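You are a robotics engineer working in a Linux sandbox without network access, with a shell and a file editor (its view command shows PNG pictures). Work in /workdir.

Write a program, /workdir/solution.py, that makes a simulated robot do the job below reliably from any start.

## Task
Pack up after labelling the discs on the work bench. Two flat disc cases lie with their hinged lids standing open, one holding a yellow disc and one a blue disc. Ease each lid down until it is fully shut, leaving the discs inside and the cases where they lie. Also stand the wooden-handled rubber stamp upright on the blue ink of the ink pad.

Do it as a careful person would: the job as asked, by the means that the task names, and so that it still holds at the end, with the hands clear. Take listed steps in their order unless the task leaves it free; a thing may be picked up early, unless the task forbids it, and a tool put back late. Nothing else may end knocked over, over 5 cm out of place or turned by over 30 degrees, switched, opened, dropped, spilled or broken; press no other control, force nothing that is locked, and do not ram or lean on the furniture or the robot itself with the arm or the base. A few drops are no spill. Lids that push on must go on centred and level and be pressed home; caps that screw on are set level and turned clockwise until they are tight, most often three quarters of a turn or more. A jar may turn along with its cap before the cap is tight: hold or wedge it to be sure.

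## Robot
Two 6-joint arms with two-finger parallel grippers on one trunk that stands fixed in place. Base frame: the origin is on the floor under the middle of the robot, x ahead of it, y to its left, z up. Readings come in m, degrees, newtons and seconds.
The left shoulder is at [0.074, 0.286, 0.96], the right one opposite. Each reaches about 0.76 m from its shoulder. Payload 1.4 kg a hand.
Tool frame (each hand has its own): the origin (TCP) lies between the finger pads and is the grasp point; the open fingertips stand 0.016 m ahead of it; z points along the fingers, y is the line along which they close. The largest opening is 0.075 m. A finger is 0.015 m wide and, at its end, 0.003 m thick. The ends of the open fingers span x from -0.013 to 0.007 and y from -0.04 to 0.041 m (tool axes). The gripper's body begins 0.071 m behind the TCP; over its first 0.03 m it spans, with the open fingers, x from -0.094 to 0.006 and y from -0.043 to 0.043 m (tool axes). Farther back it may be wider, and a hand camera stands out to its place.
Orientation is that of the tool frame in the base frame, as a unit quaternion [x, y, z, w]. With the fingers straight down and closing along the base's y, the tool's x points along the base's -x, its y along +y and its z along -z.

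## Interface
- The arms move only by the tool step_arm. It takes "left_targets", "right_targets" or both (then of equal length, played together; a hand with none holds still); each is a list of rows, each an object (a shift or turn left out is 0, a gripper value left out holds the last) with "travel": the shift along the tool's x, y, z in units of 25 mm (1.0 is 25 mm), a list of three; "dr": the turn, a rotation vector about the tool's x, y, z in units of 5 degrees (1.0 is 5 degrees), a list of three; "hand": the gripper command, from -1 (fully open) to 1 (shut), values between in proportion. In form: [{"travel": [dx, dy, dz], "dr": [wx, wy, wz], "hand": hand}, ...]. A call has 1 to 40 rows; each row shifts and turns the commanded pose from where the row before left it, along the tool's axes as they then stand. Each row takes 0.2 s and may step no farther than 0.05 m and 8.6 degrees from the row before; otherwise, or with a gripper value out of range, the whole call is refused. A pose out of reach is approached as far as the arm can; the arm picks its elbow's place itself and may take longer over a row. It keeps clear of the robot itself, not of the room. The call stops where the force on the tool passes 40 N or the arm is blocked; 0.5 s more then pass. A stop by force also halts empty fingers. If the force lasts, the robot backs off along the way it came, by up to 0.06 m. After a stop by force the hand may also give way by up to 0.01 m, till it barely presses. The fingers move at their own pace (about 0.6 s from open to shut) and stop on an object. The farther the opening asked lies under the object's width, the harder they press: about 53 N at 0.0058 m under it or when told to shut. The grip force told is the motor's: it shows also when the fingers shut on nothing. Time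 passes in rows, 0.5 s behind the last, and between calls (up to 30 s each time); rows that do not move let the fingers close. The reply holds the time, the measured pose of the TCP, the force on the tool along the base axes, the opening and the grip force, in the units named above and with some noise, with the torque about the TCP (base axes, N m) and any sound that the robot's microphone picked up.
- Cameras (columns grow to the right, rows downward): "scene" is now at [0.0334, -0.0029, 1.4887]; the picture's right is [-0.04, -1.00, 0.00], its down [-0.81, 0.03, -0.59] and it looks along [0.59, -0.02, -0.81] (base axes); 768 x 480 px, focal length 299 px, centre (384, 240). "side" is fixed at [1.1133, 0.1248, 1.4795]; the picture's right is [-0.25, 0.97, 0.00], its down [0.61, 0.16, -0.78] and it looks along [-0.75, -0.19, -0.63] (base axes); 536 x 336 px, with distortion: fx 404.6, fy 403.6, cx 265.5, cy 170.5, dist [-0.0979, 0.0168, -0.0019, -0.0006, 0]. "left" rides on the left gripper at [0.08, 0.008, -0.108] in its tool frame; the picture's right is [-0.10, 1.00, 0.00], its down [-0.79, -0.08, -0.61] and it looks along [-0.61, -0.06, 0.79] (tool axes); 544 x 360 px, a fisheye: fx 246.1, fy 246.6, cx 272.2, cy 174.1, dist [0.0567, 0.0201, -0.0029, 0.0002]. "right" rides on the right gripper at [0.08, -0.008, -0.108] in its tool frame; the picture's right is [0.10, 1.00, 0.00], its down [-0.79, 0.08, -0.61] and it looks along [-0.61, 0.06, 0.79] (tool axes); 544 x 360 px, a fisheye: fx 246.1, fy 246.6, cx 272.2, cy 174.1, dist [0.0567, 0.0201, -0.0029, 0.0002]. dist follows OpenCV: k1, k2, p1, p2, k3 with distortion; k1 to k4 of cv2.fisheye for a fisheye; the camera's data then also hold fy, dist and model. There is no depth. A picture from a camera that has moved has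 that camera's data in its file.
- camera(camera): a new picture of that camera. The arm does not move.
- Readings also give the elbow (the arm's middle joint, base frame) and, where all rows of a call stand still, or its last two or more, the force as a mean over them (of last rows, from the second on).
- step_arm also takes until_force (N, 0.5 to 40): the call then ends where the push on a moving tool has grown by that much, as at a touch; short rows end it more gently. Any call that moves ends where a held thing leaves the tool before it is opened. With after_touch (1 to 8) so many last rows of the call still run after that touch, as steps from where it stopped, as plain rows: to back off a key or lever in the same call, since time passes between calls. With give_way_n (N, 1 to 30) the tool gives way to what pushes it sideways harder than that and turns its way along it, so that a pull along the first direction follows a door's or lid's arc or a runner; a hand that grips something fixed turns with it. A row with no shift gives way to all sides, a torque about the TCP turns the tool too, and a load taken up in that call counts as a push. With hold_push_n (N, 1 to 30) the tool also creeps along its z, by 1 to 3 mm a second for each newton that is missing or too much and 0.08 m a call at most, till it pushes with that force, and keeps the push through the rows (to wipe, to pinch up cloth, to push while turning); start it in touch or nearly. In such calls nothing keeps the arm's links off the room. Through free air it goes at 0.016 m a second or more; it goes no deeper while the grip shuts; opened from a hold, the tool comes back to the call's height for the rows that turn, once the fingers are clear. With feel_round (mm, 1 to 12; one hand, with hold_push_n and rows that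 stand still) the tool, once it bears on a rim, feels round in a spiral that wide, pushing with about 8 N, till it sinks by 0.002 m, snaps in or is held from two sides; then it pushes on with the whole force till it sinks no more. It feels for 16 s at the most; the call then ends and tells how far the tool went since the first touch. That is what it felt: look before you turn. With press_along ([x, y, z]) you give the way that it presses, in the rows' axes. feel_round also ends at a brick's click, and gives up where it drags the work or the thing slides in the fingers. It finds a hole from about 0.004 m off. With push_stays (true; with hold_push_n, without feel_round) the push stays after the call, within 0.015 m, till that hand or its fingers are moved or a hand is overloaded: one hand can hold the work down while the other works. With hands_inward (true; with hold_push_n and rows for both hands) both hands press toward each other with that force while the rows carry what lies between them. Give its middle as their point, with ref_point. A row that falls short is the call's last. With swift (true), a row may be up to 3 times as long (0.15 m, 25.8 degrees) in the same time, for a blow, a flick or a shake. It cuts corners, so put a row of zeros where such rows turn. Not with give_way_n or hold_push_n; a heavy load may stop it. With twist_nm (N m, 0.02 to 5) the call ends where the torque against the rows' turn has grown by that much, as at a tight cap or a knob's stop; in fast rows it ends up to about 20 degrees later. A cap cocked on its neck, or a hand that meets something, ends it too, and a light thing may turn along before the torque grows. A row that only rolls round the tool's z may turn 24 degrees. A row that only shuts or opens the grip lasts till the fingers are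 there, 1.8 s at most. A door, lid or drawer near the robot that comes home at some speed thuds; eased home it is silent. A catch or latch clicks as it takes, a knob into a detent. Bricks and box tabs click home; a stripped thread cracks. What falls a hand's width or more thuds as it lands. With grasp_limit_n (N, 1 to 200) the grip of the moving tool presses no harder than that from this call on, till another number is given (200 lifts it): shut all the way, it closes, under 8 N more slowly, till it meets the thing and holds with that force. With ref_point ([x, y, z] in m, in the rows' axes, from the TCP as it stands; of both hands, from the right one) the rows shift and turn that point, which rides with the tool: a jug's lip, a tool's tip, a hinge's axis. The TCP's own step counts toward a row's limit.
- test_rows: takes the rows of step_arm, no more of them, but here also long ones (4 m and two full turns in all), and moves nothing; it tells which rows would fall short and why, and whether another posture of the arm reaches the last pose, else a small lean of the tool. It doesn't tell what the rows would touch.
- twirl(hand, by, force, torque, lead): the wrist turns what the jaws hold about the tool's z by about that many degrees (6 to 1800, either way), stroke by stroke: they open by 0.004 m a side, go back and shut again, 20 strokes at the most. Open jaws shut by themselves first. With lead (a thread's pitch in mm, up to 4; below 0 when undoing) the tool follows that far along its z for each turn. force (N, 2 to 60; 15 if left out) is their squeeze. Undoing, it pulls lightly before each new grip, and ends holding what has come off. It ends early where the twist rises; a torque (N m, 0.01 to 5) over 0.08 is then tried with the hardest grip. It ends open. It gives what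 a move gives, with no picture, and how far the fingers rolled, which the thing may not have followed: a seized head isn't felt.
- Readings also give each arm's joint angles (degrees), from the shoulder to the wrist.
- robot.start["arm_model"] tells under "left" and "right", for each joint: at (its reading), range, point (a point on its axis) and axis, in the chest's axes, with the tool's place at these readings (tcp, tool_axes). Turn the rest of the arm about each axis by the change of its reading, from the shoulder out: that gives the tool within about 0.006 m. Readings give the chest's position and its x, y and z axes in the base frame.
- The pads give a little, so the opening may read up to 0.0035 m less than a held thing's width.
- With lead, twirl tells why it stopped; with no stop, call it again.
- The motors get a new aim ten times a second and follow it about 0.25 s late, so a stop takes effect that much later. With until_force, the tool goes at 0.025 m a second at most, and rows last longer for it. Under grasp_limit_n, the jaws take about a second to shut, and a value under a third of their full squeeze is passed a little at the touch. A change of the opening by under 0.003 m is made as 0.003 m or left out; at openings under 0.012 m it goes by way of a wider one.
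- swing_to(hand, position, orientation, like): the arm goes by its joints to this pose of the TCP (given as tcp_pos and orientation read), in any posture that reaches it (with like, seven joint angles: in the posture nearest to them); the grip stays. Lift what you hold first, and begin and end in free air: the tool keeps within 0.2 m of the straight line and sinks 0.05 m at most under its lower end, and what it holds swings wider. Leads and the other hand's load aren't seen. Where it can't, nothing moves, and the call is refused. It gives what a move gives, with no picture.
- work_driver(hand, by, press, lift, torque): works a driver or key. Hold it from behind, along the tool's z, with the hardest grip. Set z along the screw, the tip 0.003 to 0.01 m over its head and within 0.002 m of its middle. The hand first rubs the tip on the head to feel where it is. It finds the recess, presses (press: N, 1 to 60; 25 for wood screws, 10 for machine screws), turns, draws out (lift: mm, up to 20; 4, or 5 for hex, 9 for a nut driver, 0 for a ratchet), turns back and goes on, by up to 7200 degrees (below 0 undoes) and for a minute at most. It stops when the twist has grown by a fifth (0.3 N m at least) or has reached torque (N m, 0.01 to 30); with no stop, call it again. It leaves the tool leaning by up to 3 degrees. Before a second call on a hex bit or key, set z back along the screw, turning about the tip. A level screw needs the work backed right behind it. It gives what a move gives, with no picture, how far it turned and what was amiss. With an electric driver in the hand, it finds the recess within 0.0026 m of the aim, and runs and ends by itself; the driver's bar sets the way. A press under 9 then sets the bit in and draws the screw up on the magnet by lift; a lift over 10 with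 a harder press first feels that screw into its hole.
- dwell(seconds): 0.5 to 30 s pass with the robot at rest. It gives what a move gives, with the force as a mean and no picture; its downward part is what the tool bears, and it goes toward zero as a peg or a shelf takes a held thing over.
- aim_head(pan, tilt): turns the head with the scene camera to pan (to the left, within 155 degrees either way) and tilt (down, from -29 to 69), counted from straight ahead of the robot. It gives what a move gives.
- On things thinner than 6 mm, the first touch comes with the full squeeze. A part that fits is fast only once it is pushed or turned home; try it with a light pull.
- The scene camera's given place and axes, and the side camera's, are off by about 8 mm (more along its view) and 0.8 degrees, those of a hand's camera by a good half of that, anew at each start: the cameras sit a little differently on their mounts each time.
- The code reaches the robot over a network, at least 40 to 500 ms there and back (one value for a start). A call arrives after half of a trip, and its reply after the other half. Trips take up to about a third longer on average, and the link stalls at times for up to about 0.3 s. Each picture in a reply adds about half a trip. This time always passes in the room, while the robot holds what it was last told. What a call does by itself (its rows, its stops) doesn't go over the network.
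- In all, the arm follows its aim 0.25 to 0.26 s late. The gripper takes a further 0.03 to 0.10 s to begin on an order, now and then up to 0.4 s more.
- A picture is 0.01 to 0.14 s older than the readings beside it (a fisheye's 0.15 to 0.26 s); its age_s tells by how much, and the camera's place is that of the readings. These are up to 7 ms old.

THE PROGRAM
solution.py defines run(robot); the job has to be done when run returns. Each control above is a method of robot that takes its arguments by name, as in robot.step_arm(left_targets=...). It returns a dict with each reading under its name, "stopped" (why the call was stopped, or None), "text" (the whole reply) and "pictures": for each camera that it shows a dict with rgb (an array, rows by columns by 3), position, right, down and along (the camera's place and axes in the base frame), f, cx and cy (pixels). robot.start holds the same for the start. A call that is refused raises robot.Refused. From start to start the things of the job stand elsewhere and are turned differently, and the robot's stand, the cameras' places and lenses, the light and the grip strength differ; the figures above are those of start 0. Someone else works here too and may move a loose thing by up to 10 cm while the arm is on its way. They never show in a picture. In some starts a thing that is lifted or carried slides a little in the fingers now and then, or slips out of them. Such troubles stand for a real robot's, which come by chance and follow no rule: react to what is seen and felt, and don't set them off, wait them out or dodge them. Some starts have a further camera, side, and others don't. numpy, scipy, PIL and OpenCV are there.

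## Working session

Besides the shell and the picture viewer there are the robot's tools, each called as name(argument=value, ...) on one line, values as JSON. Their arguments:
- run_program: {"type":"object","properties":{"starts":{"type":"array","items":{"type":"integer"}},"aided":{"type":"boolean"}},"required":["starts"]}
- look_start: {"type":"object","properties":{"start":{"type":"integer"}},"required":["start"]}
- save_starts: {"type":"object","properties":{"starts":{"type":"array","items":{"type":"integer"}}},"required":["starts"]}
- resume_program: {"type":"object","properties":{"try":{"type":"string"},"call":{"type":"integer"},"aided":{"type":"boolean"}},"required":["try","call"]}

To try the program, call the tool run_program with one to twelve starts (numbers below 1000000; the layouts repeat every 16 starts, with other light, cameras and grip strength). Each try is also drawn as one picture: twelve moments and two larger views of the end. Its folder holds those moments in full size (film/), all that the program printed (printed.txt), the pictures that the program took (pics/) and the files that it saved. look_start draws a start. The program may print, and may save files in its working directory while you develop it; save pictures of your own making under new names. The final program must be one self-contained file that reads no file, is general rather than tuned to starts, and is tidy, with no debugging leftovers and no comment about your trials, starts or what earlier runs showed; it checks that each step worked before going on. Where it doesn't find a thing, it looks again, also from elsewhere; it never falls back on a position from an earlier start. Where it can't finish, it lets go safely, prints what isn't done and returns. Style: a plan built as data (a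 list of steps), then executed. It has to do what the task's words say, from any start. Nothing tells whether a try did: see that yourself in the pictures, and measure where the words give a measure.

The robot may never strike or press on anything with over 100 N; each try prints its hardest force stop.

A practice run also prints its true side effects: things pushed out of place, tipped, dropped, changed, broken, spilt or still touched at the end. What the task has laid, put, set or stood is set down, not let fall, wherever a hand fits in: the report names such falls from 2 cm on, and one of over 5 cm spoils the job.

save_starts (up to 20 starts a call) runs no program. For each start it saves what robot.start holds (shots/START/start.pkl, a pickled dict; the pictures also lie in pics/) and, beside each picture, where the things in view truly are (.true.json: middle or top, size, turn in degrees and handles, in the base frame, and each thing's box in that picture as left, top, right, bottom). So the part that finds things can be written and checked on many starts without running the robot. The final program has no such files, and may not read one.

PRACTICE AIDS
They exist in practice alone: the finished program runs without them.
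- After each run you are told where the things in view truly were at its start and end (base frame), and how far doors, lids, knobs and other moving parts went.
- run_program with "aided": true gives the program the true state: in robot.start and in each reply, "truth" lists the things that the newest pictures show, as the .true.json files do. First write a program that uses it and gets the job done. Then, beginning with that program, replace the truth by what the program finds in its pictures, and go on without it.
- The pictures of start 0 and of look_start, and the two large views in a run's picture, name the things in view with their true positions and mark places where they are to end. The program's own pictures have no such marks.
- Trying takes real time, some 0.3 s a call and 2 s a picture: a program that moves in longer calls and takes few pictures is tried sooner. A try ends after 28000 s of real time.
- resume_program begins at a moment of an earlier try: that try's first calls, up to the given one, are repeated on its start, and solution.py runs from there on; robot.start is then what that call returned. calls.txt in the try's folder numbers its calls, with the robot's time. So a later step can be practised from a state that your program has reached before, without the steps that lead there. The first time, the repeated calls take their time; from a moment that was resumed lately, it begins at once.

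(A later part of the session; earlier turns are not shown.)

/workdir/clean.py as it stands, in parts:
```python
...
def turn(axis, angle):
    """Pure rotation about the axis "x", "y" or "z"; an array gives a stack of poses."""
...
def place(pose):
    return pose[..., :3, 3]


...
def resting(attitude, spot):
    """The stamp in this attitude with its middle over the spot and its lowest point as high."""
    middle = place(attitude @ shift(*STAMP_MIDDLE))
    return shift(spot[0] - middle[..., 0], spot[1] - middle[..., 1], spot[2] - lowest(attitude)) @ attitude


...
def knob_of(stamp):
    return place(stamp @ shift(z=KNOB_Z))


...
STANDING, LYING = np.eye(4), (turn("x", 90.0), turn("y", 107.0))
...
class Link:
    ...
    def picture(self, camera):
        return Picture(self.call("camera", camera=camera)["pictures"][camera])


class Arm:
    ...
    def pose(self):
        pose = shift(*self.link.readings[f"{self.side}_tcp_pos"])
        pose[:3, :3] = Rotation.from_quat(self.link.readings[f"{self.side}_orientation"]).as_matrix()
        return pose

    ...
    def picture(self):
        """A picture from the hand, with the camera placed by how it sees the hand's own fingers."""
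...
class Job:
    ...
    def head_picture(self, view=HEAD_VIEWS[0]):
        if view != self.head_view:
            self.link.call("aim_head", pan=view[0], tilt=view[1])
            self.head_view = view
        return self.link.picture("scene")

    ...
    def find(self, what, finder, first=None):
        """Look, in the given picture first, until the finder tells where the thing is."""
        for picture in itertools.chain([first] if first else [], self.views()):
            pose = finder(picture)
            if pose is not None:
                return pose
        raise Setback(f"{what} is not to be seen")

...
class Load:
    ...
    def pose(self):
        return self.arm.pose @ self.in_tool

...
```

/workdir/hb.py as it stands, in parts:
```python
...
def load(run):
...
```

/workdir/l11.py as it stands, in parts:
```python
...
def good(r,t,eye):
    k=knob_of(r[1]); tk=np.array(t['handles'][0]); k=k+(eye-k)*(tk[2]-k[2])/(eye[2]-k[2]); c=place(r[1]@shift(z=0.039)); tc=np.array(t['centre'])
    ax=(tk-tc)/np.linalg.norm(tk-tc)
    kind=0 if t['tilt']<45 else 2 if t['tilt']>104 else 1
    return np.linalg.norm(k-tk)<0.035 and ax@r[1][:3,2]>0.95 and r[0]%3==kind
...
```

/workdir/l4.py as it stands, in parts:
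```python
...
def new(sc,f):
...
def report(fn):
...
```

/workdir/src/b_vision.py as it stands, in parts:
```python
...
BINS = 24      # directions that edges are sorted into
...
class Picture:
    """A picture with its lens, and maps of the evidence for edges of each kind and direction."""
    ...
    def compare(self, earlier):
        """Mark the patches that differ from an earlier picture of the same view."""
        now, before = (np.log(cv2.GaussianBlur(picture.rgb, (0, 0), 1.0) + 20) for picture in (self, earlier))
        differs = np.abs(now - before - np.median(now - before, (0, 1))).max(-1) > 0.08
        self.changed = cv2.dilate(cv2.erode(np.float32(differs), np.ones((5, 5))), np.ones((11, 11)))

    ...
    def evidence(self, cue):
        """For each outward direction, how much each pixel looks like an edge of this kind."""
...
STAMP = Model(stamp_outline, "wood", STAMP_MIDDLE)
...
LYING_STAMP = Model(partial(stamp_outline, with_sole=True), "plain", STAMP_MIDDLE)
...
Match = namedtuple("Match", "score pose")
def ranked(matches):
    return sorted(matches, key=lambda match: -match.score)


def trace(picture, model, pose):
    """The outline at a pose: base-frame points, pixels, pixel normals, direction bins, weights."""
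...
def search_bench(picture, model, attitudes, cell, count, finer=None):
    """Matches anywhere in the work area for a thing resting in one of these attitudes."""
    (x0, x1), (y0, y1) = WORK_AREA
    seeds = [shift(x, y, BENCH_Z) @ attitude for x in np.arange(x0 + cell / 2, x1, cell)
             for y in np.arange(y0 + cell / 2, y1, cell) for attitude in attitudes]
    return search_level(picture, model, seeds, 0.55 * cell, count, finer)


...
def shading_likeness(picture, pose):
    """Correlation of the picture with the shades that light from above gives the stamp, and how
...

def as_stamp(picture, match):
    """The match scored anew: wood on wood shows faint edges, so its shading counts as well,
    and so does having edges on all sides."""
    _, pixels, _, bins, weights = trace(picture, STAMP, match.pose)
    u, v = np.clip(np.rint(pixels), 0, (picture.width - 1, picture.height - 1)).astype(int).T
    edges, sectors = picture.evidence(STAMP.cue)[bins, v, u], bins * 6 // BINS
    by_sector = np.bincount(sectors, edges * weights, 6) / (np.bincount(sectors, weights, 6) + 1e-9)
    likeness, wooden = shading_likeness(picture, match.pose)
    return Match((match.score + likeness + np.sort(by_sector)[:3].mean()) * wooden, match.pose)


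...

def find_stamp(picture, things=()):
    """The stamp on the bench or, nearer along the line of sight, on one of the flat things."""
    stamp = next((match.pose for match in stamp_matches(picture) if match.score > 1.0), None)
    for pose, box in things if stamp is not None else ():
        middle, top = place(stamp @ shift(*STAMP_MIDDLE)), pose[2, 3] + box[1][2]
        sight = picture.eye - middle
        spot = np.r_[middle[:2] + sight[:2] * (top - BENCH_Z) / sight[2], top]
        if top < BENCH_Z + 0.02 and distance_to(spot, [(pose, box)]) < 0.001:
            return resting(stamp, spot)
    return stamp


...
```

```bash
cd /workdir && cat src/e_job.py; cat src/x_log.py src/x_drop.py; cat build.sh rp.sh
```

```text
# ---------------------------------------------------------------- what the robot knows of the bench

HEAD_VIEWS = ((0, 55), (18, 48), (-18, 62))
COLOURS = ("yellow", "blue")


class Job:
    """The robot at the bench, with what it has seen and done there so far."""

    def __init__(self, robot):
        self.link = Link(robot)
        self.arms = [Arm(self.link, side) for side in ("left", "right")]
        self.head_view = None
        self.cases, self.latched, self.failed_grasps = {}, set(), []

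    def head_picture(self, view=HEAD_VIEWS[0]):
        if view != self.head_view:
            self.link.call("aim_head", pan=view[0], tilt=view[1])
            self.head_view = view
        return self.link.picture("scene")

    def views(self):
        """Pictures of the bench from one place after another."""
        for view in HEAD_VIEWS:
            yield self.head_picture(view)
        if "side" in self.link.cameras:
            yield self.link.picture("side")
        for arm in self.arms:
            arm.travel(arm.lookout)
            picture = arm.picture()
            arm.park()
            yield picture

    def find(self, what, finder, first=None):
        """Look, in the given picture first, until the finder tells where the thing is."""
        for picture in itertools.chain([first] if first else [], self.views()):
            pose = finder(picture)
            if pose is not None:
                return pose
        raise Setback(f"{what} is not to be seen")

    def obstacles(self, ink=None, stamp=None, but=None):
        things = [(case, CASE_BOX if colour in self.latched else OPEN_CASE_BOX)
                  for colour, case in self.cases.items() if colour != but]
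        things += [(ink, PAD_BOX), (ink, PAD_LID_BOX), (stamp, STAMP_BOX)]
        return [(pose, box) for pose, box in things if pose is not None]

    def check_cameras(self):
        """Let each hand's camera see the open fingers against the bench."""
        for arm in self.arms:
            arm.picture()

    def clear_hands(self):
        """Set down whatever is held, draw back from the bench and park."""
        for arm in self.arms:
            if arm.holding:
                arm.touch_down(0.01, 0.06)
            if 0.004 < arm.gap < KNOB_WIDTH + 0.005:
                arm.grip(NARROW_OPENING)
            if arm.pose[2, 3] < BENCH_Z + 0.14:
                arm.follow([backed_off(arm.pose, STAND_OFF)], step=0.012)
            arm.park()


# ---------------------------------------------------------------- shutting a case

def shut_lid(job, colour):
    """Lead the lid down along its arc with the shut fingertips, until its catch takes."""
    picture = job.head_picture()
    for disc in COLOURS:
        case = find_open_case(picture, disc)
        if case is not None:
            job.cases[disc] = case
            job.latched.discard(disc)
    if colour not in job.cases:
        job.cases[colour] = job.find(f"the {colour} disc", partial(find_open_case, colour=colour))
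    case = job.cases[colour]
    arm, attitude = plan_push(job.arms, case, job.obstacles(find_ink(picture), find_stamp(picture), but=colour))
    path = push_path(case, attitude)

    arm.travel(shift(z=0.09) @ path[0], opening=0.0)
    for pose in (arm.aim, path[0]):
        arm.move([pose, pose], step=0.02)
        seen = find_open_case(job.head_picture(), colour)
        if seen is not None and apart(seen, case) > 0.015:
            raise Setback("the case has been moved")

    job.link.sounds.clear()
    arm.move(path[1:], step=0.007)
    for _ in range(4):
        if not job.link.heard("click"):
            job.link.call("dwell", seconds=1.0)
    if job.link.heard("click") or arm.touch_down(0.008, 0.04, firmness=6):
        job.latched.add(colour)


def lid_is_shut(job, colour):
    return colour in job.latched and find_open_case(job.head_picture(), colour) is None


# ---------------------------------------------------------------- moving the stamp

GRIP_FORCE, HOVER, CLOSE_SCORE = 30.0, 0.02, 0.46


def sight_stamp(arm, expected, grasp, reach, turns=(0,)):
    """Where the hand's camera sees the resting stamp that it is to take with this grasp.

    A slight lean of a standing stamp is the soft arm's, not its own, and levels the hand.
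    A lying stamp fades into its own shadow and shows no clear lean.
    """
    model, tilt, least = (CLOSE_STAMP, 8.0, CLOSE_SCORE) if upright(expected) else (LYING_STAMP, 4.0, 0.38)
    match = search_near(arm.picture(), model, expected, reach, turns, tilt=tilt)
    if match.score < least or np.linalg.norm(knob_of(match.pose) - knob_of(expected)) > 0.05:
        raise Setback("the stamp is not where it was")
    lean = twist_to(expected, match.pose) * (1, 1, 0)
    if not upright(expected):
        return spun(place(match.pose @ grasp), -lean) @ match.pose
    if np.linalg.norm(arm.droop - lean) > 14:
        return match.pose
    arm.droop = arm.droop - lean
    return spun(place(arm.pose), -lean) @ match.pose


def take_stamp(arm, stamp, grasp, opening):
    """Close in on the stamp look by look, pinch it and tell where it then is."""
    for distance in (STAND_OFF, 0.03, 0.0, 0.0, 0.0, 0.0):
        arm.reach([backed_off(stamp @ grasp, distance)], opening=opening)
        if arm.hindered:
            raise Setback("the hand has met something on its way to the stamp")
        stamp = sight_stamp(arm, stamp, grasp, 0.015)
        miss = np.linalg.norm(place(stamp @ grasp) - place(arm.pose))
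        if miss < 0.0035:
            break
    if miss > 0.007:
        raise Setback("the fingers do not settle round the stamp")
    arm.grip(0.0, grasp_limit_n=GRIP_FORCE)
    if not arm.holding:
        raise Setback("the fingers missed the stamp")
    return stamp


class Load:
    """The stamp in a hand: its pose in the tool's frame, and how far it truly sags under the readings."""

    def __init__(self, arm, stamp, sag):
        self.arm, self.in_tool, self.sag = arm, np.linalg.inv(arm.pose) @ stamp, sag

    @property
    def pose(self):
        return self.arm.pose @ self.in_tool

    @property
    def grasp(self):
        return np.linalg.inv(self.in_tool)

    def look(self):
        """A picture from the hand, in which the stamp is measured anew: it may have slid."""
        picture = self.arm.picture()
        if not self.arm.holding:
            raise Setback("the stamp slipped out of the fingers")
        turns, tilt = ((-24, -12, 0, 12, 24), 8.0) if upright(self.pose) else ((0,), 2.0)
        match = search_near(picture, CLOSE_STAMP, self.pose, 0.012, turns, self.arm.pose[:3, 1], tilt)
        if match.score > CLOSE_SCORE:
            self.in_tool = np.linalg.inv(self.arm.pose) @ match.pose
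        return picture

    def lift(self):
        self.arm.reach([shift(z=self.sag) @ carried(self.pose) @ self.grasp], tolerance=0.005, step=0.008)
        self.look()

    def carry_to(self, target, short=0.0):
        """Carry the stamp over the target, or stop short of it, back along the fingers."""
        end = shift(*-short * (target @ self.grasp)[:3, 2]) @ target
        path = shift(z=self.sag) @ carry_path(self.pose, end, 0.008, 3.0)
        self.arm.reach(path @ self.grasp, tolerance=0.008 if short else 0.005)

    def nudge_to(self, target, obstacles):
        """Correct the stamp's place over the target, and as much of its attitude as the room allows."""
        stamp, arm = self.pose, self.arm
        way = (place(target) + (0, 0, HOVER) - place(stamp)) * (1, 1, 0.5)
        for share in (1.0, 0.6, 0.3, 0.0):
            twist = spun(place(stamp), share * twist_to(stamp, target))
            landing = shift(*place(target) - place(stamp)) @ twist @ arm.pose
            if np.isfinite(strain(arm, landing[None, None], KNOB_WIDTH, obstacles)[0]):
                break
        arm.move([shift(*way) @ twist @ arm.aim] * 2, step=0.008, swing=3.0)

    def set_down(self, target):
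        height = lowest(self.pose) - lowest(target)
        if not self.arm.touch_down(max(height - 0.008, 0.003), height + 0.03):
            raise Setback("the stamp found nothing to rest on")
        self.arm.grip(FULL_OPENING)


def sight_ink(picture, expected, stamp, reach):
    """Where the hand's camera sees the ink past the held stamp, or None."""
    handle = np.concatenate([circle(8) * radius + (0, 0, z) for z, radius in zip(HANDLE_Z, HANDLE_R)])
    for part in (STAMP_HULL[STAMP_HULL[:, 2] < KNOB_Z], handle):
        picture.blank(INK.cue, carry(stamp, part))
    match = search_near(picture, INK, expected, reach, (-6, 0, 6))
    return match.pose if match.score > 0.42 else None


def retarget(load, ink, obstacles):
    """The easiest pose on the ink for the grasp in hand, else one on a bare spot of the bench."""
    spots = [(pose, 100.0) for pose in bench_poses(load.pose, STANDING, obstacles, 6)]
    cost, target = min(((extra + delivery_strain(load.arm, load.pose, pose, load.grasp[None], obstacles)[0], pose)
                        for pose, extra in ink_targets(ink) + spots), key=lambda option: option[0])
    if not np.isfinite(cost):
        raise Setback("the stamp cannot be taken anywhere with this grasp")
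    return target


def deliver(job, load, target, ink, to_hand, patience=3):
    """Carry the stamp to the target, follow the ink if it is moved, centre the stamp and set it down.

    The target and the ink are as the head sees them, the aim is the target as the hand sees it.
    The ink is first sighted from a little way off, since little of it shows under the stamp.
    """
    on_ink = turn("z", heading(target) - heading(ink)) if apart(target, ink) < 0.035 else None
    aim, doubt, tolerance = to_hand @ target, 0.035, 0.012
    nudge = partial(load.nudge_to, obstacles=job.obstacles(ink))
    for move in [partial(load.carry_to, short=0.05), load.carry_to] + [nudge] * 4:
        move(aim)
        picture = load.look()
        if on_ink is not None:
            seen = find_ink(job.head_picture()) if patience else None
            if seen is not None and (apart(seen, ink) > 0.015 or abs(wrap(heading(seen) - heading(ink), 180)) > 8):
                return deliver(job, load, retarget(load, seen, job.obstacles(seen)), seen, to_hand, patience - 1)
            close = sight_ink(picture, aim @ np.linalg.inv(on_ink), load.pose, doubt)
            if close is not None:
                aim, doubt, tolerance = close @ on_ink, 0.01, 0.005
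                load.sag = max(-0.004, aim[2, 3] - target[2, 3])
        if apart(load.pose, aim) < tolerance and np.linalg.norm(twist_to(load.pose, aim)) < 7:
            break
    return load.set_down(aim)


def stand_stamp(job):
    """Take the stamp and stand it on the ink, or set it down on the way there."""
    picture = job.head_picture()
    ink = job.find("the ink", find_ink, picture)
    obstacles = job.obstacles(ink)
    plan = partial(plan_stamp_move, arms=job.arms, ink=ink, obstacles=obstacles, failed=list(job.failed_grasps))
    found = job.find("the stamp", partial(find_stamp, things=obstacles), picture)
    middle = place(found @ shift(*STAMP_MIDDLE))
    arm, grasp, _, _ = plan(job.arms, found)
    job.failed_grasps.append(found @ grasp)  # until the stamp is in the hand
    arm.travel(backed_off(found @ grasp, STAND_OFF), opening=FULL_OPENING)
    arm.reach([arm.aim], tolerance=0.005)

    stamp = sight_stamp(arm, found, grasp, 0.035, (-24, -16, -8, 0, 8, 16, 24))
    found = resting(stamp, np.r_[middle[:2], lowest(found)])
    _, grasp, target, _ = plan([arm], found)
    job.failed_grasps[-1] = found @ grasp
    if np.linalg.norm(twist_to(arm.aim, stamp @ grasp)) > 25:
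        arm.travel(backed_off(stamp @ grasp, STAND_OFF))
        stamp = sight_stamp(arm, stamp, grasp, 0.035)
    widths = (NARROW_OPENING,) if grasp[2, 3] < BLOCK_Z[1] else (FULL_OPENING, 0.06, NARROW_OPENING)
    opening = max(widths, key=lambda width: min(0.012, round(clearance(found @ grasp, hand(width), obstacles), 3)))
    stamp = take_stamp(arm, stamp, grasp, opening)
    job.failed_grasps.pop()

    x, y, z = np.clip(place(stamp @ shift(*STAMP_MIDDLE)) - middle, (-0.022, -0.022, -0.003), 0.022)
    load = Load(arm, stamp, sag=1.5 * z)  # it grows as the arm reaches out
    load.lift()
    deliver(job, load, target, ink, shift(x, y, load.sag))


def stamp_is_on_ink(job):
    for view in HEAD_VIEWS:
        picture = job.head_picture(view)
        ink = find_ink(picture)
        if ink is not None:
            stamp = find_stamp_on_ink(picture, ink)
            return (stamp is not None and abs(stamp[0, 3]) < 0.018 and abs(stamp[1, 3]) < 0.014
                    and abs(wrap(heading(stamp), 180)) < 30)
    return False


# ---------------------------------------------------------------- the plan

Step = namedtuple("Step", "goal act check attempts")

PLAN = [
    Step("shut the case of the yellow disc",
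         partial(shut_lid, colour="yellow"), partial(lid_is_shut, colour="yellow"), 3),
    Step("shut the case of the blue disc",
         partial(shut_lid, colour="blue"), partial(lid_is_shut, colour="blue"), 3),
    Step("stand the stamp on the ink", stand_stamp, stamp_is_on_ink, 12),
]


def attempt(action, job):
    """What the action gives, or None after telling what set it back."""
    try:
        return action(job)
    except Setback as setback:
        print(f"Setback: {setback}")
        return None


def run(robot):
    job = Job(robot)
    attempt(Job.check_cameras, job)
    attempt(Job.clear_hands, job)
    for step in PLAN:
        for _ in range(step.attempts):
            attempt(step.act, job)
            attempt(Job.clear_hands, job)
            if attempt(step.check, job):
                break
    undone = [step.goal for step in PLAN if not attempt(step.check, job)]
    print("Not done: " + "; ".join(undone) if undone else "Both cases are shut and the stamp stands on the ink.")

# ==== development wrapper (not part of the solution)
import pickle as _pickle, time as _time
np.set_printoptions(precision=1,suppress=True,linewidth=200)
_OUT=open('rep.txt','w'); _REC=None
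class _Rec:
    def __init__(s, robot):
        s._r=robot; s.start=robot.start; s.Refused=robot.Refused; s.log=[('start',{},robot.start)]; s.T={}; s.t=0; s.rd=dict(robot.start); s._see(robot.start)
    def _see(s,r):
        s.t=r.get('time_s',s.t); s.rd.update(r)
        for t in r.get('truth',[]) or []:
            s.T[t['name']+('/top' if 'top' in t else '')]=t
    def __getattr__(s,n):
        f=getattr(s._r,n)
        def g(**k):
            r=f(**k); s.log.append((n,k,r)); s._see(r)
            if r.get('stopped') or r.get('heard'): _say('  !!',n,r.get('stopped'),r.get('heard'))
            return r
        return g
def lean(pose): return math.degrees(math.acos(np.clip(pose[2, 2], -1.0, 1.0)))
def _say(*a): print('%5.0f #%d'%(_REC.t,len(_REC.log)-1),*a,file=_OUT,flush=True)
def _P(p):
    if p is None: return 'None'
    if isinstance(p,Picture): return ''
    if isinstance(p,Match): return '%.2f %s'%(p.score,_P(p.pose))
    if isinstance(p,Transfer): return '%s cost %.1f %stilt %.0f -> %s'%(p.arm.side,p.cost,'BLOCK ' if p.grasp[2,3]<0.03 else '',math.degrees(math.atan2(-p.grasp[2,0],-p.grasp[2,2])),_P(p.target))
    if isinstance(p,np.ndarray) and p.shape==(4,4): return '(%.0f %.0f %.0f h%.0f l%.0f)'%(*1000*place(p),heading(p),lean(p))
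    return str(p)
def _wrap(name,extra=None,owner=None):
    f=getattr(owner,name) if owner else globals()[name]
    def g(*a,**k):
        t=_time.process_time()
        try: r=f(*a,**k)
        except Setback as e: _say(name,'SETBACK',e); raise
        _say(name,_P(r),extra(r,*a,**k) if extra else '','[%.1fs]'%(_time.process_time()-t))
        return r
    if owner: setattr(owner,name,g)
    else: globals()[name]=g
def _near(r,pic,model,exp,*a,**k):
    _REC.log.append(('note',dict(tag='fit',model=model.cue,pose=r.pose,score=r.score,expected=exp,eye=pic.eye,axes=pic.axes),{}))
    t=_REC.T.get('rubber stamp')
    return '%s d %s'%(model.cue,1000*(place(r.pose@shift(*model.middle))-place(exp@shift(*model.middle))))+(' TRUE %s tilt %s'%(t['handles'][0],t['tilt']) if t and model.cue=='plain' else '')
_wrap('find_ink'); _wrap('find_stamp'); _wrap('find_stamp_on_ink'); _wrap('plan_stamp_move'); _wrap('search_near',_near); _wrap('retarget')
_sm=stamp_matches
def stamp_matches(p):
    r=_sm(p); _say('  stamp_matches',_P(r[0]) if r else None,'next %.2f'%max([m.score for m in r if apart(m.pose,r[0].pose)>0.06],default=0)); return r
_wrap('take_stamp',lambda r,arm,*a:'droop %s gap %.4f kit %s'%(arm.droop,arm.gap,1000*knob_of(np.linalg.inv(arm.pose)@r)))
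_wrap('look',lambda r,l:'gap %.4f kit %s pose %s'%(l.arm.gap,1000*knob_of(l.in_tool),_P(l.pose)),Load)
_wrap('touch_down',lambda r,a,*x,**k:'%s lag %s'%(np.array(x)*1000,1000*(place(a.pose)-place(a.aim))),Arm)
_run=run
def run(robot):
    global _REC
    _REC=_Rec(robot)
    try: _run(_REC)
    finally: _pickle.dump(_REC.log,open('log.pkl','wb'))

# ==== development: let the stamp go on the way, to practise the recovery
_deliver=deliver; _DROPS=[1]
def deliver(job,load,target,ink,to_hand,patience=3):
    if not _DROPS[0]: return _deliver(job,load,target,ink,to_hand,patience)
    _DROPS[0]-=1
    rng=np.random.default_rng(int(abs(job.link.robot.start['left_tcp_pos'][0]*1e4)+abs(job.link.robot.start['right_tcp_pos'][1]*1e6)))
    path=shift(z=load.sag)@carry_path(load.pose,to_hand@target,0.008,3.0)
    path=path[:max(1,int(len(path)*rng.uniform(0,0.95)))]
    load.arm.reach(path@load.grasp,tolerance=0.008)
    ang=rng.choice([-1,1])*rng.uniform(22,30); ax=load.pose[:3,0]
    opts=[shift(z=0.012)@spun(knob_of(load.pose),ax*a)@load.arm.aim for a in (ang,-ang)]
    t=max(opts,key=lambda t:min(load.arm.slack(t),15)+min(clearance(t,hand(0.075),job.obstacles(ink)),0.03)*1000)
    load.arm.move([t],step=0.01,swing=5.0)
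    load.arm.follow([load.arm.aim]*4,opening=FULL_OPENING)
    _say('DROPPED',_P(load.pose))
    raise Setback('dropped for practice')
#!/bin/sh
cd /workdir; cat src/a_head.py src/b_vision.py src/c_arm.py src/d_plan.py src/e_job.py > clean.py
if [ "$1" = clean ]; then cp clean.py solution.py; else cat clean.py src/x_log.py "$@" > solution.py; fi
python3 -m py_compile solution.py && wc -l solution.py
#!/bin/sh
grep -v "stamp_matches\|find_ink" runs/$1/rep.txt | sed 's/<<run_path.*> gap/gap/; s/ \[[0-9.]*s\]$//; s/search_near //' | cut -c1-150
```

```bash
cd /workdir && cat l9.py l10.py l11.py; ls
```

```text
import pickle,numpy as np,glob,cv2
from clean import *
from PIL import Image
S=[]
for f in sorted(glob.glob('runs/02[34]_*/log.pkl')):
    L=pickle.load(open(f,'rb')); seen=[]; ref=None; view=None; clicks=0; nref=0
    for i,(nm,k,r) in enumerate(L):
        if nm=='aim_head': view=(k['pan'],k['tilt'])
        if 'click' in str(r.get('heard')): clicks+=1
        if nm=='camera' and k['camera']=='scene' and view==(0,55) and clicks>=2:
            if ref is None: ref=r['pictures']['scene']; continue
            prev=[x for x in L[:i] if x[0] in('step_arm','aim_head')][-1][2]
            if min(prev['left_tcp_pos'][2],prev['right_tcp_pos'][2])<0.98: continue
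            t=[t for t in r.get('truth',[]) if t['name']=='rubber stamp']
            if t and t[0]['centre'][2]>0.7 and all(np.linalg.norm(np.subtract(t[0]['centre'],c))>0.02 for c in seen): seen.append(t[0]['centre']); S.append((f[5:17],i,r['pictures']['scene'],ref,t[0]))
pickle.dump(S,open('post.pkl','wb')); print(len(S))
g=lambda p:np.log(np.asarray(p['rgb'],np.float32).mean(-1)+20)[150:380,250:520]
print(np.round([np.abs(cv2.phaseCorrelate(g(p),g(ref))[0]).max() for _,_,p,ref,_ in S],2))
ims=[]
for n,i,p,ref,t in S:
    if (n,t['tilt']) in(('024_start212',89),('024_start214',108),('024_start215',102),('024_start203',89)) and len(ims)<8:
        a,b=(np.log(cv2.GaussianBlur(np.asarray(x['rgb'],np.float32),(0,0),1.0)+20) for x in(p,ref))
        d=a-b; d=np.abs(d-np.median(d,(0,1))).max(-1)
        ims.append(np.clip(d[170:390,230:550]*1000,0,255).astype(np.uint8))
while len(ims)%4: ims.append(ims[0]*0)
Image.fromarray(np.vstack([np.hstack(ims[i:i+4]) for i in range(0,len(ims),4)])).save('pics/a.png')
import pickle,numpy as np,time,glob
from clean import *
from multiprocessing import Pool
S=pickle.load(open('post.pkl','rb'))
CH=LYING_STAMP._replace(cue='changed')
def sect(P,model,pose):
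    _, pixels, _, bins, weights = trace(P, model, pose)
    u, v = np.clip(np.rint(pixels), 0, (P.width - 1, P.height - 1)).astype(int).T
    edges, sectors = P.evidence(model.cue)[bins, v, u], bins * 6 // BINS
    return np.sort(np.bincount(sectors, edges * weights, 6) / (np.bincount(sectors, weights, 6) + 1e-9))[:3].mean()
def work(a):
    n,i,p,ref,t=a; P=Picture(p); P.compare(Picture(ref)); spins = turn("z", np.arange(0.0, 360.0, 12.0)); R=[]
    for k,att in enumerate((spins[:15],spins@LYING[0],spins@LYING[1])):
        for m in search_bench(P,CH,resting(att,(0,0,0)),0.1,12,LYING_STAMP):
            R.append((k,m.pose,m.score,sect(P,STAMP,m.pose),sect(P,LYING_STAMP,m.pose),*shading_likeness(P,m.pose)))
    for m in search_bench(P,STAMP,spins[:15],0.1,30):
        R.append((3,m.pose,m.score,sect(P,STAMP,m.pose),sect(P,LYING_STAMP,m.pose),*shading_likeness(P,m.pose)))
    return n,i,t,P.eye,R
with Pool(2) as pool: pickle.dump(pool.map(work,S),open('post_c.pkl','wb'))
import pickle,numpy as np
from clean import *
D=pickle.load(open('post_c.pkl','rb'))
def good(r,t,eye):
    k=knob_of(r[1]); tk=np.array(t['handles'][0]); k=k+(eye-k)*(tk[2]-k[2])/(eye[2]-k[2]); c=place(r[1]@shift(z=0.039)); tc=np.array(t['centre'])
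    ax=(tk-tc)/np.linalg.norm(tk-tc)
    kind=0 if t['tilt']<45 else 2 if t['tilt']>104 else 1
    return np.linalg.norm(k-tk)<0.035 and ax@r[1][:3,2]>0.95 and r[0]%3==kind
for name,fn in (('woodsect',lambda r:(r[2]+r[3]+r[5])*r[6]),('plainsect',lambda r:(r[2]+r[4 if r[0]<3 else 3]+r[5])*r[6]),('2edge',lambda r:(2*r[2]+r[4 if r[0]<3 else 3]+r[5]-0.45)*r[6])):
    print(name); M=[]
    for n,i,t,eye,R in D:
        g=max([fn(r) for r in R if good(r,t,eye)],default=0); b=max([r for r in R if not good(r,t,eye)],key=fn); M.append(g-fn(b))
        if g<1.15 or g-fn(b)<0.15: print('  ',n,i,'tilt',t['tilt'],'z',t['centre'][2],'true %.2f wrong %.2f kind %d dist %.2f'%(g,fn(b),b[0],np.linalg.norm(place(b[1])[:2]-t['centre'][:2])))
    print('  margin',np.percentile(M,[5,25,50]).round(2))
B.pkl
M.pkl
R.pkl
__pycache__
aims.py
b1.py
b2.py
b3.py
build.sh
c1.py
cand.pkl
clean.py
crops.py
data.py
exlib.py
feat.pkl
fing.py
fing2.py
geo.py
hb.pkl
hb.py
hb2.py
hb3.py
hb4.py
hb5.py
hb6.py
kin.py
l1.py
l10.py
l11.py
l2.py
l3.py
l4.py
l5.py
l6.py
l7.py
l8.py
l9.py
lags.py
lie.pkl
lie_data.py
mont.py
pics
post.pkl
post_c.pkl
rp.sh
runs
short.py
shots
showlog.py
solution.py
src
src_v1
src_v2
start0
summ.py
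t_far.py
t_kin.py
t_lie.py
t_plan.py
t_plan2.py
v0.py
v1.py
v10.py
v11.py
v12.py
v13.py
v14.py
v15.py
v16.py
v17.py
v2.py
v3.py
v4.py
v5.py
v6.py
v7.py
v8.py
v9.py
vfull.py
vlog.py
vt.py
```

```bash
cd /workdir && cat >> l11.py <<'EOF'
print('----')
for hc in (0,0.1,0.2):
  for name,fn in (('2edge both',lambda r:(2*r[2]+r[4 if r[0]<3 else 3]+r[5]-0.45)*r[6]-hc*(r[0]==2)),('2edge plain only',lambda r:((2*r[2]+r[4]+r[5]-0.45) if r[0]<3 else (r[2]+r[3]+r[5]))*r[6]-hc*(r[0]==2))):
    M=[];G=[];Bd=[]
    for n,i,t,eye,R in D:
        g=max([fn(r) for r in R if good(r,t,eye)],default=0); b=max([r for r in R if not good(r,t,eye)],key=fn); M.append(g-fn(b)); G.append(g)
        Bd.append(max([fn(r) for r in R if np.linalg.norm(place(r[1])[:2]-t['centre'][:2])>0.08],default=0))
    print(hc,name,'margins',np.sort(M)[:6].round(2),'true',np.sort(G)[:6].round(2),'far wrong',np.sort(Bd)[-3:].round(2))
EOF
python3 l11.py | sed -n '/----/,$p'; cat l2.py l4.py
```

```text
----
0 2edge both margins [-0.96  0.    0.02  0.14  0.17  0.18] true [0.   0.9  1.13 1.14 1.14 1.2 ] far wrong [0.94 0.95 0.96]
0 2edge plain only margins [-0.96 -0.11  0.    0.14  0.14  0.17] true [0.   0.9  1.13 1.14 1.14 1.23] far wrong [0.98 1.   1.01]
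0.1 2edge both margins [-0.96  0.02  0.1   0.14  0.27  0.28] true [0.   0.9  1.13 1.14 1.14 1.2 ] far wrong [0.86 0.87 0.92]
0.1 2edge plain only margins [-0.96 -0.11  0.1   0.14  0.14  0.24] true [0.   0.9  1.13 1.14 1.14 1.23] far wrong [0.98 1.   1.01]
0.2 2edge both margins [-0.96  0.02  0.14  0.19  0.2   0.29] true [0.   0.9  1.13 1.14 1.14 1.2 ] far wrong [0.86 0.87 0.92]
0.2 2edge plain only margins [-0.96 -0.11  0.14  0.14  0.19  0.2 ] true [0.   0.9  1.13 1.14 1.14 1.2 ] far wrong [0.98 1.   1.01]
import pickle,numpy as np,time,sys
import clean as C
from clean import *
from v2 import allscene
from vt import t_stamp
globals().update({k:v for k,v in vars(C).items() if not k.startswith('__')})
# cache candidates
D=pickle.load(open('lie.pkl','rb'))
S=[(f'{r} {i}',p,np.array(xy)) for r,i,xy,p in D]+[(s['name'],s['pic'],place(t_stamp(s['T']))[:2]) for s in allscene()]
def work(a):
    name,p,xy=a; P=Picture(p)
    out=[[tuple(m) for m in search_bench(P, STAMP, turn("z", np.arange(0.0, 180.0, 12.0)), 0.1, 30)]]
    for lying in LYING:
        out.append([tuple(m) for m in search_bench(P, STAMP, resting(turn("z", np.arange(0.0, 360.0, 12.0)) @ lying, (0, 0, 0)), 0.1, 20, STAMP._replace(cue="plain"))])
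    return name,p,xy,out
from multiprocessing import Pool
with Pool(2) as pool: pickle.dump(pool.map(work,S),open('cand.pkl','wb'))
import pickle,numpy as np,sys
from clean import *
F=pickle.load(open('feat.pkl','rb'))
def sect(f,key='edges'):
    s=f['bins']*6//BINS; by=np.bincount(s,f[key]*f['weights'],6)/(np.bincount(s,f['weights'],6)+1e-9); return np.sort(by)[:3].mean()
def old(sc,f):
    distance=stamp_distance(f['local']); colours=f['colours']; size=31
    on_stamp, shades = distance < 0.001, np.log(colours.sum(1) + 20)
    shades = np.clip(shades - np.median(shades[on_stamp]), -0.5, 0.5)
    bare = cv2.erode(np.where(on_stamp, 1.0, woodiness(colours)).reshape(size, size), np.ones((5, 5))).ravel()
    spread = np.cov(f['light'], shades, aweights=np.where(on_stamp, 1.0, bare * (distance < 0.04)) + 1e-6)
    l=spread[0, 1] / math.sqrt(spread[0, 0] * spread[1, 1] + 1e-12); w=woodiness(colours[on_stamp]).mean()
    return (sc+l+sect(f))*w,(sc,l,sect(f),w)
def new(sc,f):
    local=f['local']; distance=stamp_distance(local); colours=f['colours']; size=31
    on_stamp, shades, wood = distance < 0.001, np.log(colours.sum(1) + 20), woodiness(colours)
    trim = on_stamp & (local[:,2]<BLOCK_Z[1]-0.0005)&((local[:, 2] < BLOCK_Z[0] + 0.001) | (np.abs(local[:, 1]) > BLOCK_HALF[1] - 0.002))
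    body=on_stamp&~trim
    shades = np.clip(shades - np.median(shades[body]), -0.5, 0.5)
    bare = cv2.erode(np.where(on_stamp, 1.0, wood).reshape(size, size), np.ones((5, 5))).ravel()
    spread = np.cov(f['light'], shades, aweights=np.where(body, 1.0, np.where(trim,wood,bare * (distance < 0.04))) + 1e-6)
    l=spread[0, 1] / math.sqrt(spread[0, 0] * spread[1, 1] + 1e-12); w=wood[body].mean()
    return (sc+l+sect(f))*w,(sc,l,sect(f),w)
def report(fn):
    T=[];FS=[];FL=[]
    for j,(name,xy,R) in enumerate(F):
        rs=[(fn(sc,f),k,np.linalg.norm(place(pose@shift(*STAMP_MIDDLE))[:2]-xy),pose) for k,sc,pose,f in R]
        kind=1 if j<8 else 0
        t=max([r for r in rs if r[1]==kind and r[2]<0.05],key=lambda r:r[0][0])
        w=max([r for r in rs if r[1]!=kind and r[2]<0.09],key=lambda r:r[0][0],default=((0,()),))
        fs=max([r[0][0] for r in rs if r[1]==0 and r[2]>0.09],default=0); fl=max([r for r in rs if r[1]>0 and r[2]>0.09],key=lambda r:r[0][0],default=((0,()),0,0,np.eye(4)))
        if j<8 or t[0][0]<1.25 or w[0][0]>t[0][0]-0.15 or fl[0][0]>0.97: print(name,'true %.2f'%t[0][0],np.round(t[0][1],2),'wrong kind %.2f'%w[0][0],'false standing %.2f lying %.2f'%(fs,fl[0][0]),fl[1],np.round(fl[0][1],2),np.round(place(fl[3]),2))
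        T.append(t[0][0]);FS.append(fs);FL.append(fl[0][0])
    print('standing true',np.round(np.percentile(T[8:],[0,10,50]),2),'false standing',np.round(np.percentile(FS,[50,90,100]),2),'false lying',np.round(np.percentile(FL,[50,90,100]),2))
if __name__=='__main__':
    np.set_printoptions(precision=2,suppress=True)
    report(old); report(new)
```

```bash
cd /workdir && cat > l4b.py <<'EOF'
from l4 import *
np.set_printoptions(precision=2,suppress=True)
def new2(sc,f):
    s,(a,l,se,w)=new(sc,f); return (2*a+l+se-0.45)*w,(a,l,se,w)
report(new); print('---'); report(new2)
EOF
python3 l4b.py | cut -c1-170
```

```text
014_start25 52 true 1.84 [0.65 0.72 0.47 1.  ] wrong kind 0.93 false standing 0.68 lying 0.80 2 [0.38 0.28 0.14 1.  ] [0.81 0.12 0.79]
016_start25 84 true 1.68 [0.57 0.66 0.45 1.  ] wrong kind 0.97 false standing 0.67 lying 0.81 2 [0.37 0.27 0.16 1.  ] [0.81 0.12 0.79]
018_start38 58 true 1.55 [0.47 0.83 0.25 1.  ] wrong kind 1.01 false standing 0.72 lying 0.66 1 [0.5  0.22 0.03 0.88] [0.58 0.07 0.78]
018_start38 254 true 1.73 [0.55 0.81 0.4  0.98] wrong kind 0.91 false standing 0.73 lying 0.13 1 [ 0.35 -0.19  0.15  0.42] [ 0.48 -0.26  0.77]
022_start4 4 true 1.86 [0.65 0.72 0.49 1.  ] wrong kind 1.01 false standing 0.71 lying 0.86 1 [0.52 0.39 0.02 0.91] [0.51 0.06 0.77]
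022_start4 29 true 1.52 [0.63 0.59 0.32 0.99] wrong kind 0.92 false standing 0.70 lying 0.74 2 [0.41 0.2  0.13 1.  ] [0.82 0.11 0.79]
022_start4 99 true 1.59 [0.54 0.73 0.33 1.  ] wrong kind 0.90 false standing 0.68 lying 0.84 1 [0.5  0.38 0.02 0.93] [0.51 0.06 0.77]
022_start4 110 true 1.51 [0.53 0.7  0.29 0.99] wrong kind 0.82 false standing 0.56 lying 0.86 2 [0.34 0.25 0.27 1.  ] [0.77 0.1  0.79]
s2 true 1.22 [0.4  0.47 0.35 1.  ] wrong kind 0.84 false standing 0.65 lying 0.74 1 [0.31 0.39 0.04 1.  ] [ 0.3  -0.32  0.77]
s8 true 1.60 [0.49 0.72 0.39 1.  ] wrong kind 0.74 false standing 0.84 lying 1.04 2 [0.32 0.56 0.17 1.  ] [0.55 0.03 0.79]
s101 true 0.83 [0.3  0.42 0.14 0.97] wrong kind 0.89 false standing 0.59 lying 0.65 2 [0.25 0.32 0.1  0.97] [ 0.54 -0.29  0.79]
s106 true 1.19 [0.38 0.63 0.27 0.93] wrong kind 0.90 false standing 0.57 lying 0.67 1 [0.28 0.37 0.03 1.  ] [ 0.26 -0.06  0.78]
s108 true 0.73 [0.27 0.37 0.15 0.93] wrong kind 0.62 false standing 0.73 lying 0.98 1 [0.34 0.64 0.04 0.96] [0.25 0.23 0.77]
s123 true 1.17 [0.39 0.46 0.32 1.  ] wrong kind 0.84 false standing 0.44 lying 0.65 1 [0.31 0.25 0.08 1.  ] [0.48 0.09 0.77]
s125 true 1.24 [0.42 0.69 0.14 0.99] wrong kind 1.05 false standing 0.65 lying 0.67 2 [0.4  0.28 0.15 0.81] [0.28 0.23 0.79]
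s129 true 1.16 [0.42 0.42 0.34 0.98] wrong kind 1.11 false standing 0.74 lying 1.07 2 [0.38 0.51 0.18 1.  ] [0.55 0.02 0.79]
s132 true 0.95 [0.31 0.54 0.11 0.99] wrong kind 0.81 false standing 0.78 lying 0.95 2 [0.35 0.52 0.11 0.98] [0.69 0.03 0.79]
_start2 true 1.20 [0.39 0.47 0.34 1.  ] wrong kind 1.02 false standing 0.98 lying 0.91 2 [0.32 0.65 0.07 0.88] [0.51 0.04 0.79]
standing true [0.73 1.21 1.48] false standing [0.72 0.84 1.07] false lying [0.79 0.95 1.07]
---
014_start25 52 true 2.04 [0.65 0.72 0.47 1.  ] wrong kind 0.87 false standing 0.53 lying 0.73 2 [0.38 0.28 0.14 1.  ] [0.81 0.12 0.79]
016_start25 84 true 1.79 [0.57 0.66 0.45 1.  ] wrong kind 0.90 false standing 0.51 lying 0.83 1 [0.51 0.3  0.04 0.92] [0.48 0.07 0.78]
018_start38 58 true 1.57 [0.47 0.83 0.25 1.  ] wrong kind 0.82 false standing 0.54 lying 0.70 1 [0.5  0.22 0.03 0.88] [0.58 0.07 0.78]
018_start38 254 true 1.82 [0.55 0.81 0.4  0.98] wrong kind 0.83 false standing 0.55 lying 0.09 1 [ 0.35 -0.19  0.15  0.42] [ 0.48 -0.26  0.77]
022_start4 4 true 2.06 [0.65 0.73 0.49 1.  ] wrong kind 0.89 false standing 0.55 lying 0.92 1 [0.52 0.39 0.02 0.91] [0.51 0.06 0.77]
022_start4 29 true 1.70 [0.63 0.59 0.32 0.99] wrong kind 0.80 false standing 0.55 lying 0.75 1 [0.51 0.26 0.03 0.88] [0.48 0.06 0.78]
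022_start4 99 true 1.67 [0.54 0.73 0.33 1.  ] wrong kind 0.72 false standing 0.52 lying 0.88 1 [0.5  0.38 0.02 0.93] [0.51 0.06 0.77]
022_start4 110 true 1.59 [0.53 0.7  0.29 0.99] wrong kind 0.63 false standing 0.40 lying 0.75 2 [0.34 0.25 0.27 1.  ] [0.77 0.1  0.79]
s2 true 1.17 [0.4  0.47 0.35 1.  ] wrong kind 0.64 false standing 0.61 lying 0.60 1 [0.35 0.25 0.11 1.  ] [0.56 0.02 0.78]
s5 true 1.25 [0.43 0.62 0.23 1.  ] wrong kind 0.79 false standing 0.74 lying 0.94 2 [0.43 0.36 0.27 0.92] [0.3  0.25 0.79]
s101 true 0.69 [0.3  0.42 0.14 0.97] wrong kind 0.73 false standing 0.40 lying 0.45 2 [0.25 0.32 0.1  0.97] [ 0.54 -0.29  0.79]
s103 true 1.18 [0.38 0.58 0.29 1.  ] wrong kind 0.52 false standing 0.40 lying 0.88 2 [0.41 0.41 0.1  1.  ] [0.62 0.09 0.79]
s106 true 1.13 [0.38 0.63 0.27 0.93] wrong kind 0.76 false standing 0.43 lying 0.50 1 [0.28 0.37 0.03 1.  ] [ 0.26 -0.06  0.78]
s108 true 0.57 [0.27 0.37 0.15 0.93] wrong kind 0.57 false standing 0.63 lying 0.88 1 [0.34 0.64 0.04 0.96] [0.25 0.23 0.77]
s123 true 1.12 [0.39 0.46 0.32 1.  ] wrong kind 0.73 false standing 0.33 lying 0.55 2 [0.38 0.13 0.21 0.86] [0.42 0.23 0.79]
s125 true 1.21 [0.42 0.69 0.14 0.99] wrong kind 0.92 false standing 0.55 lying 0.64 2 [0.4  0.28 0.15 0.81] [0.28 0.23 0.79]
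s127 true 1.20 [0.38 0.71 0.18 0.99] wrong kind 0.88 false standing 0.45 lying 0.66 2 [0.35 0.26 0.14 1.  ] [0.82 0.11 0.79]
s129 true 1.13 [0.43 0.4  0.34 0.99] wrong kind 1.01 false standing 0.69 lying 1.00 2 [0.38 0.51 0.18 1.  ] [0.55 0.02 0.79]
s132 true 0.88 [0.41 0.65 0.09 0.79] wrong kind 0.64 false standing 0.78 lying 0.85 2 [0.35 0.52 0.11 0.98] [0.69 0.03 0.79]
_start2 true 1.14 [0.39 0.47 0.34 1.  ] wrong kind 0.83 false standing 0.81 lying 0.79 2 [0.32 0.65 0.07 0.88] [0.51 0.04 0.79]
standing true [0.57 1.15 1.45] false standing [0.61 0.75 1.05] false lying [0.7  0.88 1.  ]
```

```bash
cd /workdir && python3 - <<'EOF'
import re
p='src/b_vision.py'; s=open(p).read()
a=s.index('def as_stamp('); b=s.index('def find_stamp(')
s=s[:a]+'''def as_stamp(picture, match, model=STAMP):
    """The match scored anew: wood on wood shows faint edges, so its shading counts as well,
    and so does having edges on all sides."""
    _, pixels, _, bins, weights = trace(picture, model, match.pose)
    u, v = np.clip(np.rint(pixels), 0, (picture.width - 1, picture.height - 1)).astype(int).T
    edges, sectors = picture.evidence(model.cue)[bins, v, u], bins * 6 // BINS
    by_sector = np.bincount(sectors, edges * weights, 6) / (np.bincount(sectors, weights, 6) + 1e-9)
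    likeness, wooden = shading_likeness(picture, match.pose)
    return Match((2 * match.score + likeness + np.sort(by_sector)[:3].mean() - 0.45) * wooden, match.pose)


def stamp_matches(picture):
    """Candidates for the stamp. If it may have fallen, all its resting attitudes are tried, and fitted
    whatever their colour. It seldom comes to lie on the short end of its block."""
    spins = turn("z", np.arange(0.0, 360.0, 12.0))
    matches = [as_stamp(picture, match) for match in search_bench(picture, STAMP, spins[:15], 0.1, 30)]
    if picture.changed is not None or max((match.score for match in matches), default=0.0) < 1.15:
        rough = STAMP if picture.changed is None else LYING_STAMP._replace(cue="changed")
        for attitudes, handicap in ((spins[:15], 0.0), (spins @ LYING[0], 0.0), (spins @ LYING[1], 0.15)):
            for match in search_bench(picture, rough, resting(attitudes, (0, 0, 0)), 0.1, 14, LYING_STAMP):
                matches.append(Match(as_stamp(picture, match, LYING_STAMP).score - handicap, match.pose))
    return ranked(matches)


'''+s[b:]
s=s.replace("for match in stamp_matches(picture) if match.score > 1.0), None)","for match in stamp_matches(picture) if match.score > 0.93), None)")
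open(p,'w').write(s)
p='src/e_job.py'; s=open(p).read()
s=s.replace("""        self.head_view = None
        self.cases,""","""        self.head_view = self.before_stamp = None
        self.cases,""")
s=s.replace("""    picture = job.head_picture()
    ink = job.find("the ink", find_ink, picture)
""","""    picture = job.head_picture()
    if job.before_stamp is None:
        job.before_stamp = picture
    else:
        picture.compare(job.before_stamp)
    ink = job.find("the ink", find_ink, picture)
""")
open(p,'w').write(s)
EOF
./build.sh src/x_drop.py
cat > l12.py <<'EOF'
import pickle,numpy as np,time
from clean import *
from multiprocessing import Pool
S=pickle.load(open('post.pkl','rb'))
def work(a):
    n,i,p,ref,t=a; P=Picture(p); P.compare(Picture(ref)); t0=time.process_time(); M=stamp_matches(P); m=M[0]
    k=knob_of(m.pose); tk=np.array(t['handles'][0]); k=k+(P.eye-k)*(tk[2]-k[2])/(P.eye[2]-k[2]); tc=np.array(t['centre']); ax=(tk-tc)/np.linalg.norm(tk-tc)
    return n,i,t['tilt'],round(m.score,2),round(np.linalg.norm(k-tk),3),round(float(ax@m.pose[:3,2]),2),round(time.process_time()-t0,1)
with Pool(2) as pool: R=pool.map(work,S)
for r in R:
    if r[3]<1.15 or r[4]>0.03 or r[5]<0.96: print(r)
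print(np.mean([r[6] for r in R]))
EOF
time python3 l12.py
```

```text
1389 solution.py
('023_start207', 56, 96, np.float64(1.14), np.float64(0.021), 0.99, 9.0)
('024_start203', 134, 89, np.float64(1.14), np.float64(0.008), 1.0, 9.9)
('024_start212', 160, 89, np.float64(1.13), np.float64(0.01), 1.0, 10.1)
('024_start212', 208, 89, np.float64(0.9), np.float64(0.019), 1.0, 10.0)
('024_start215', 57, 102, np.float64(0.96), np.float64(0.041), 0.97, 10.4)
9.525
real	7m11.435s
user	13m47.489s
sys	0m15.127s
```

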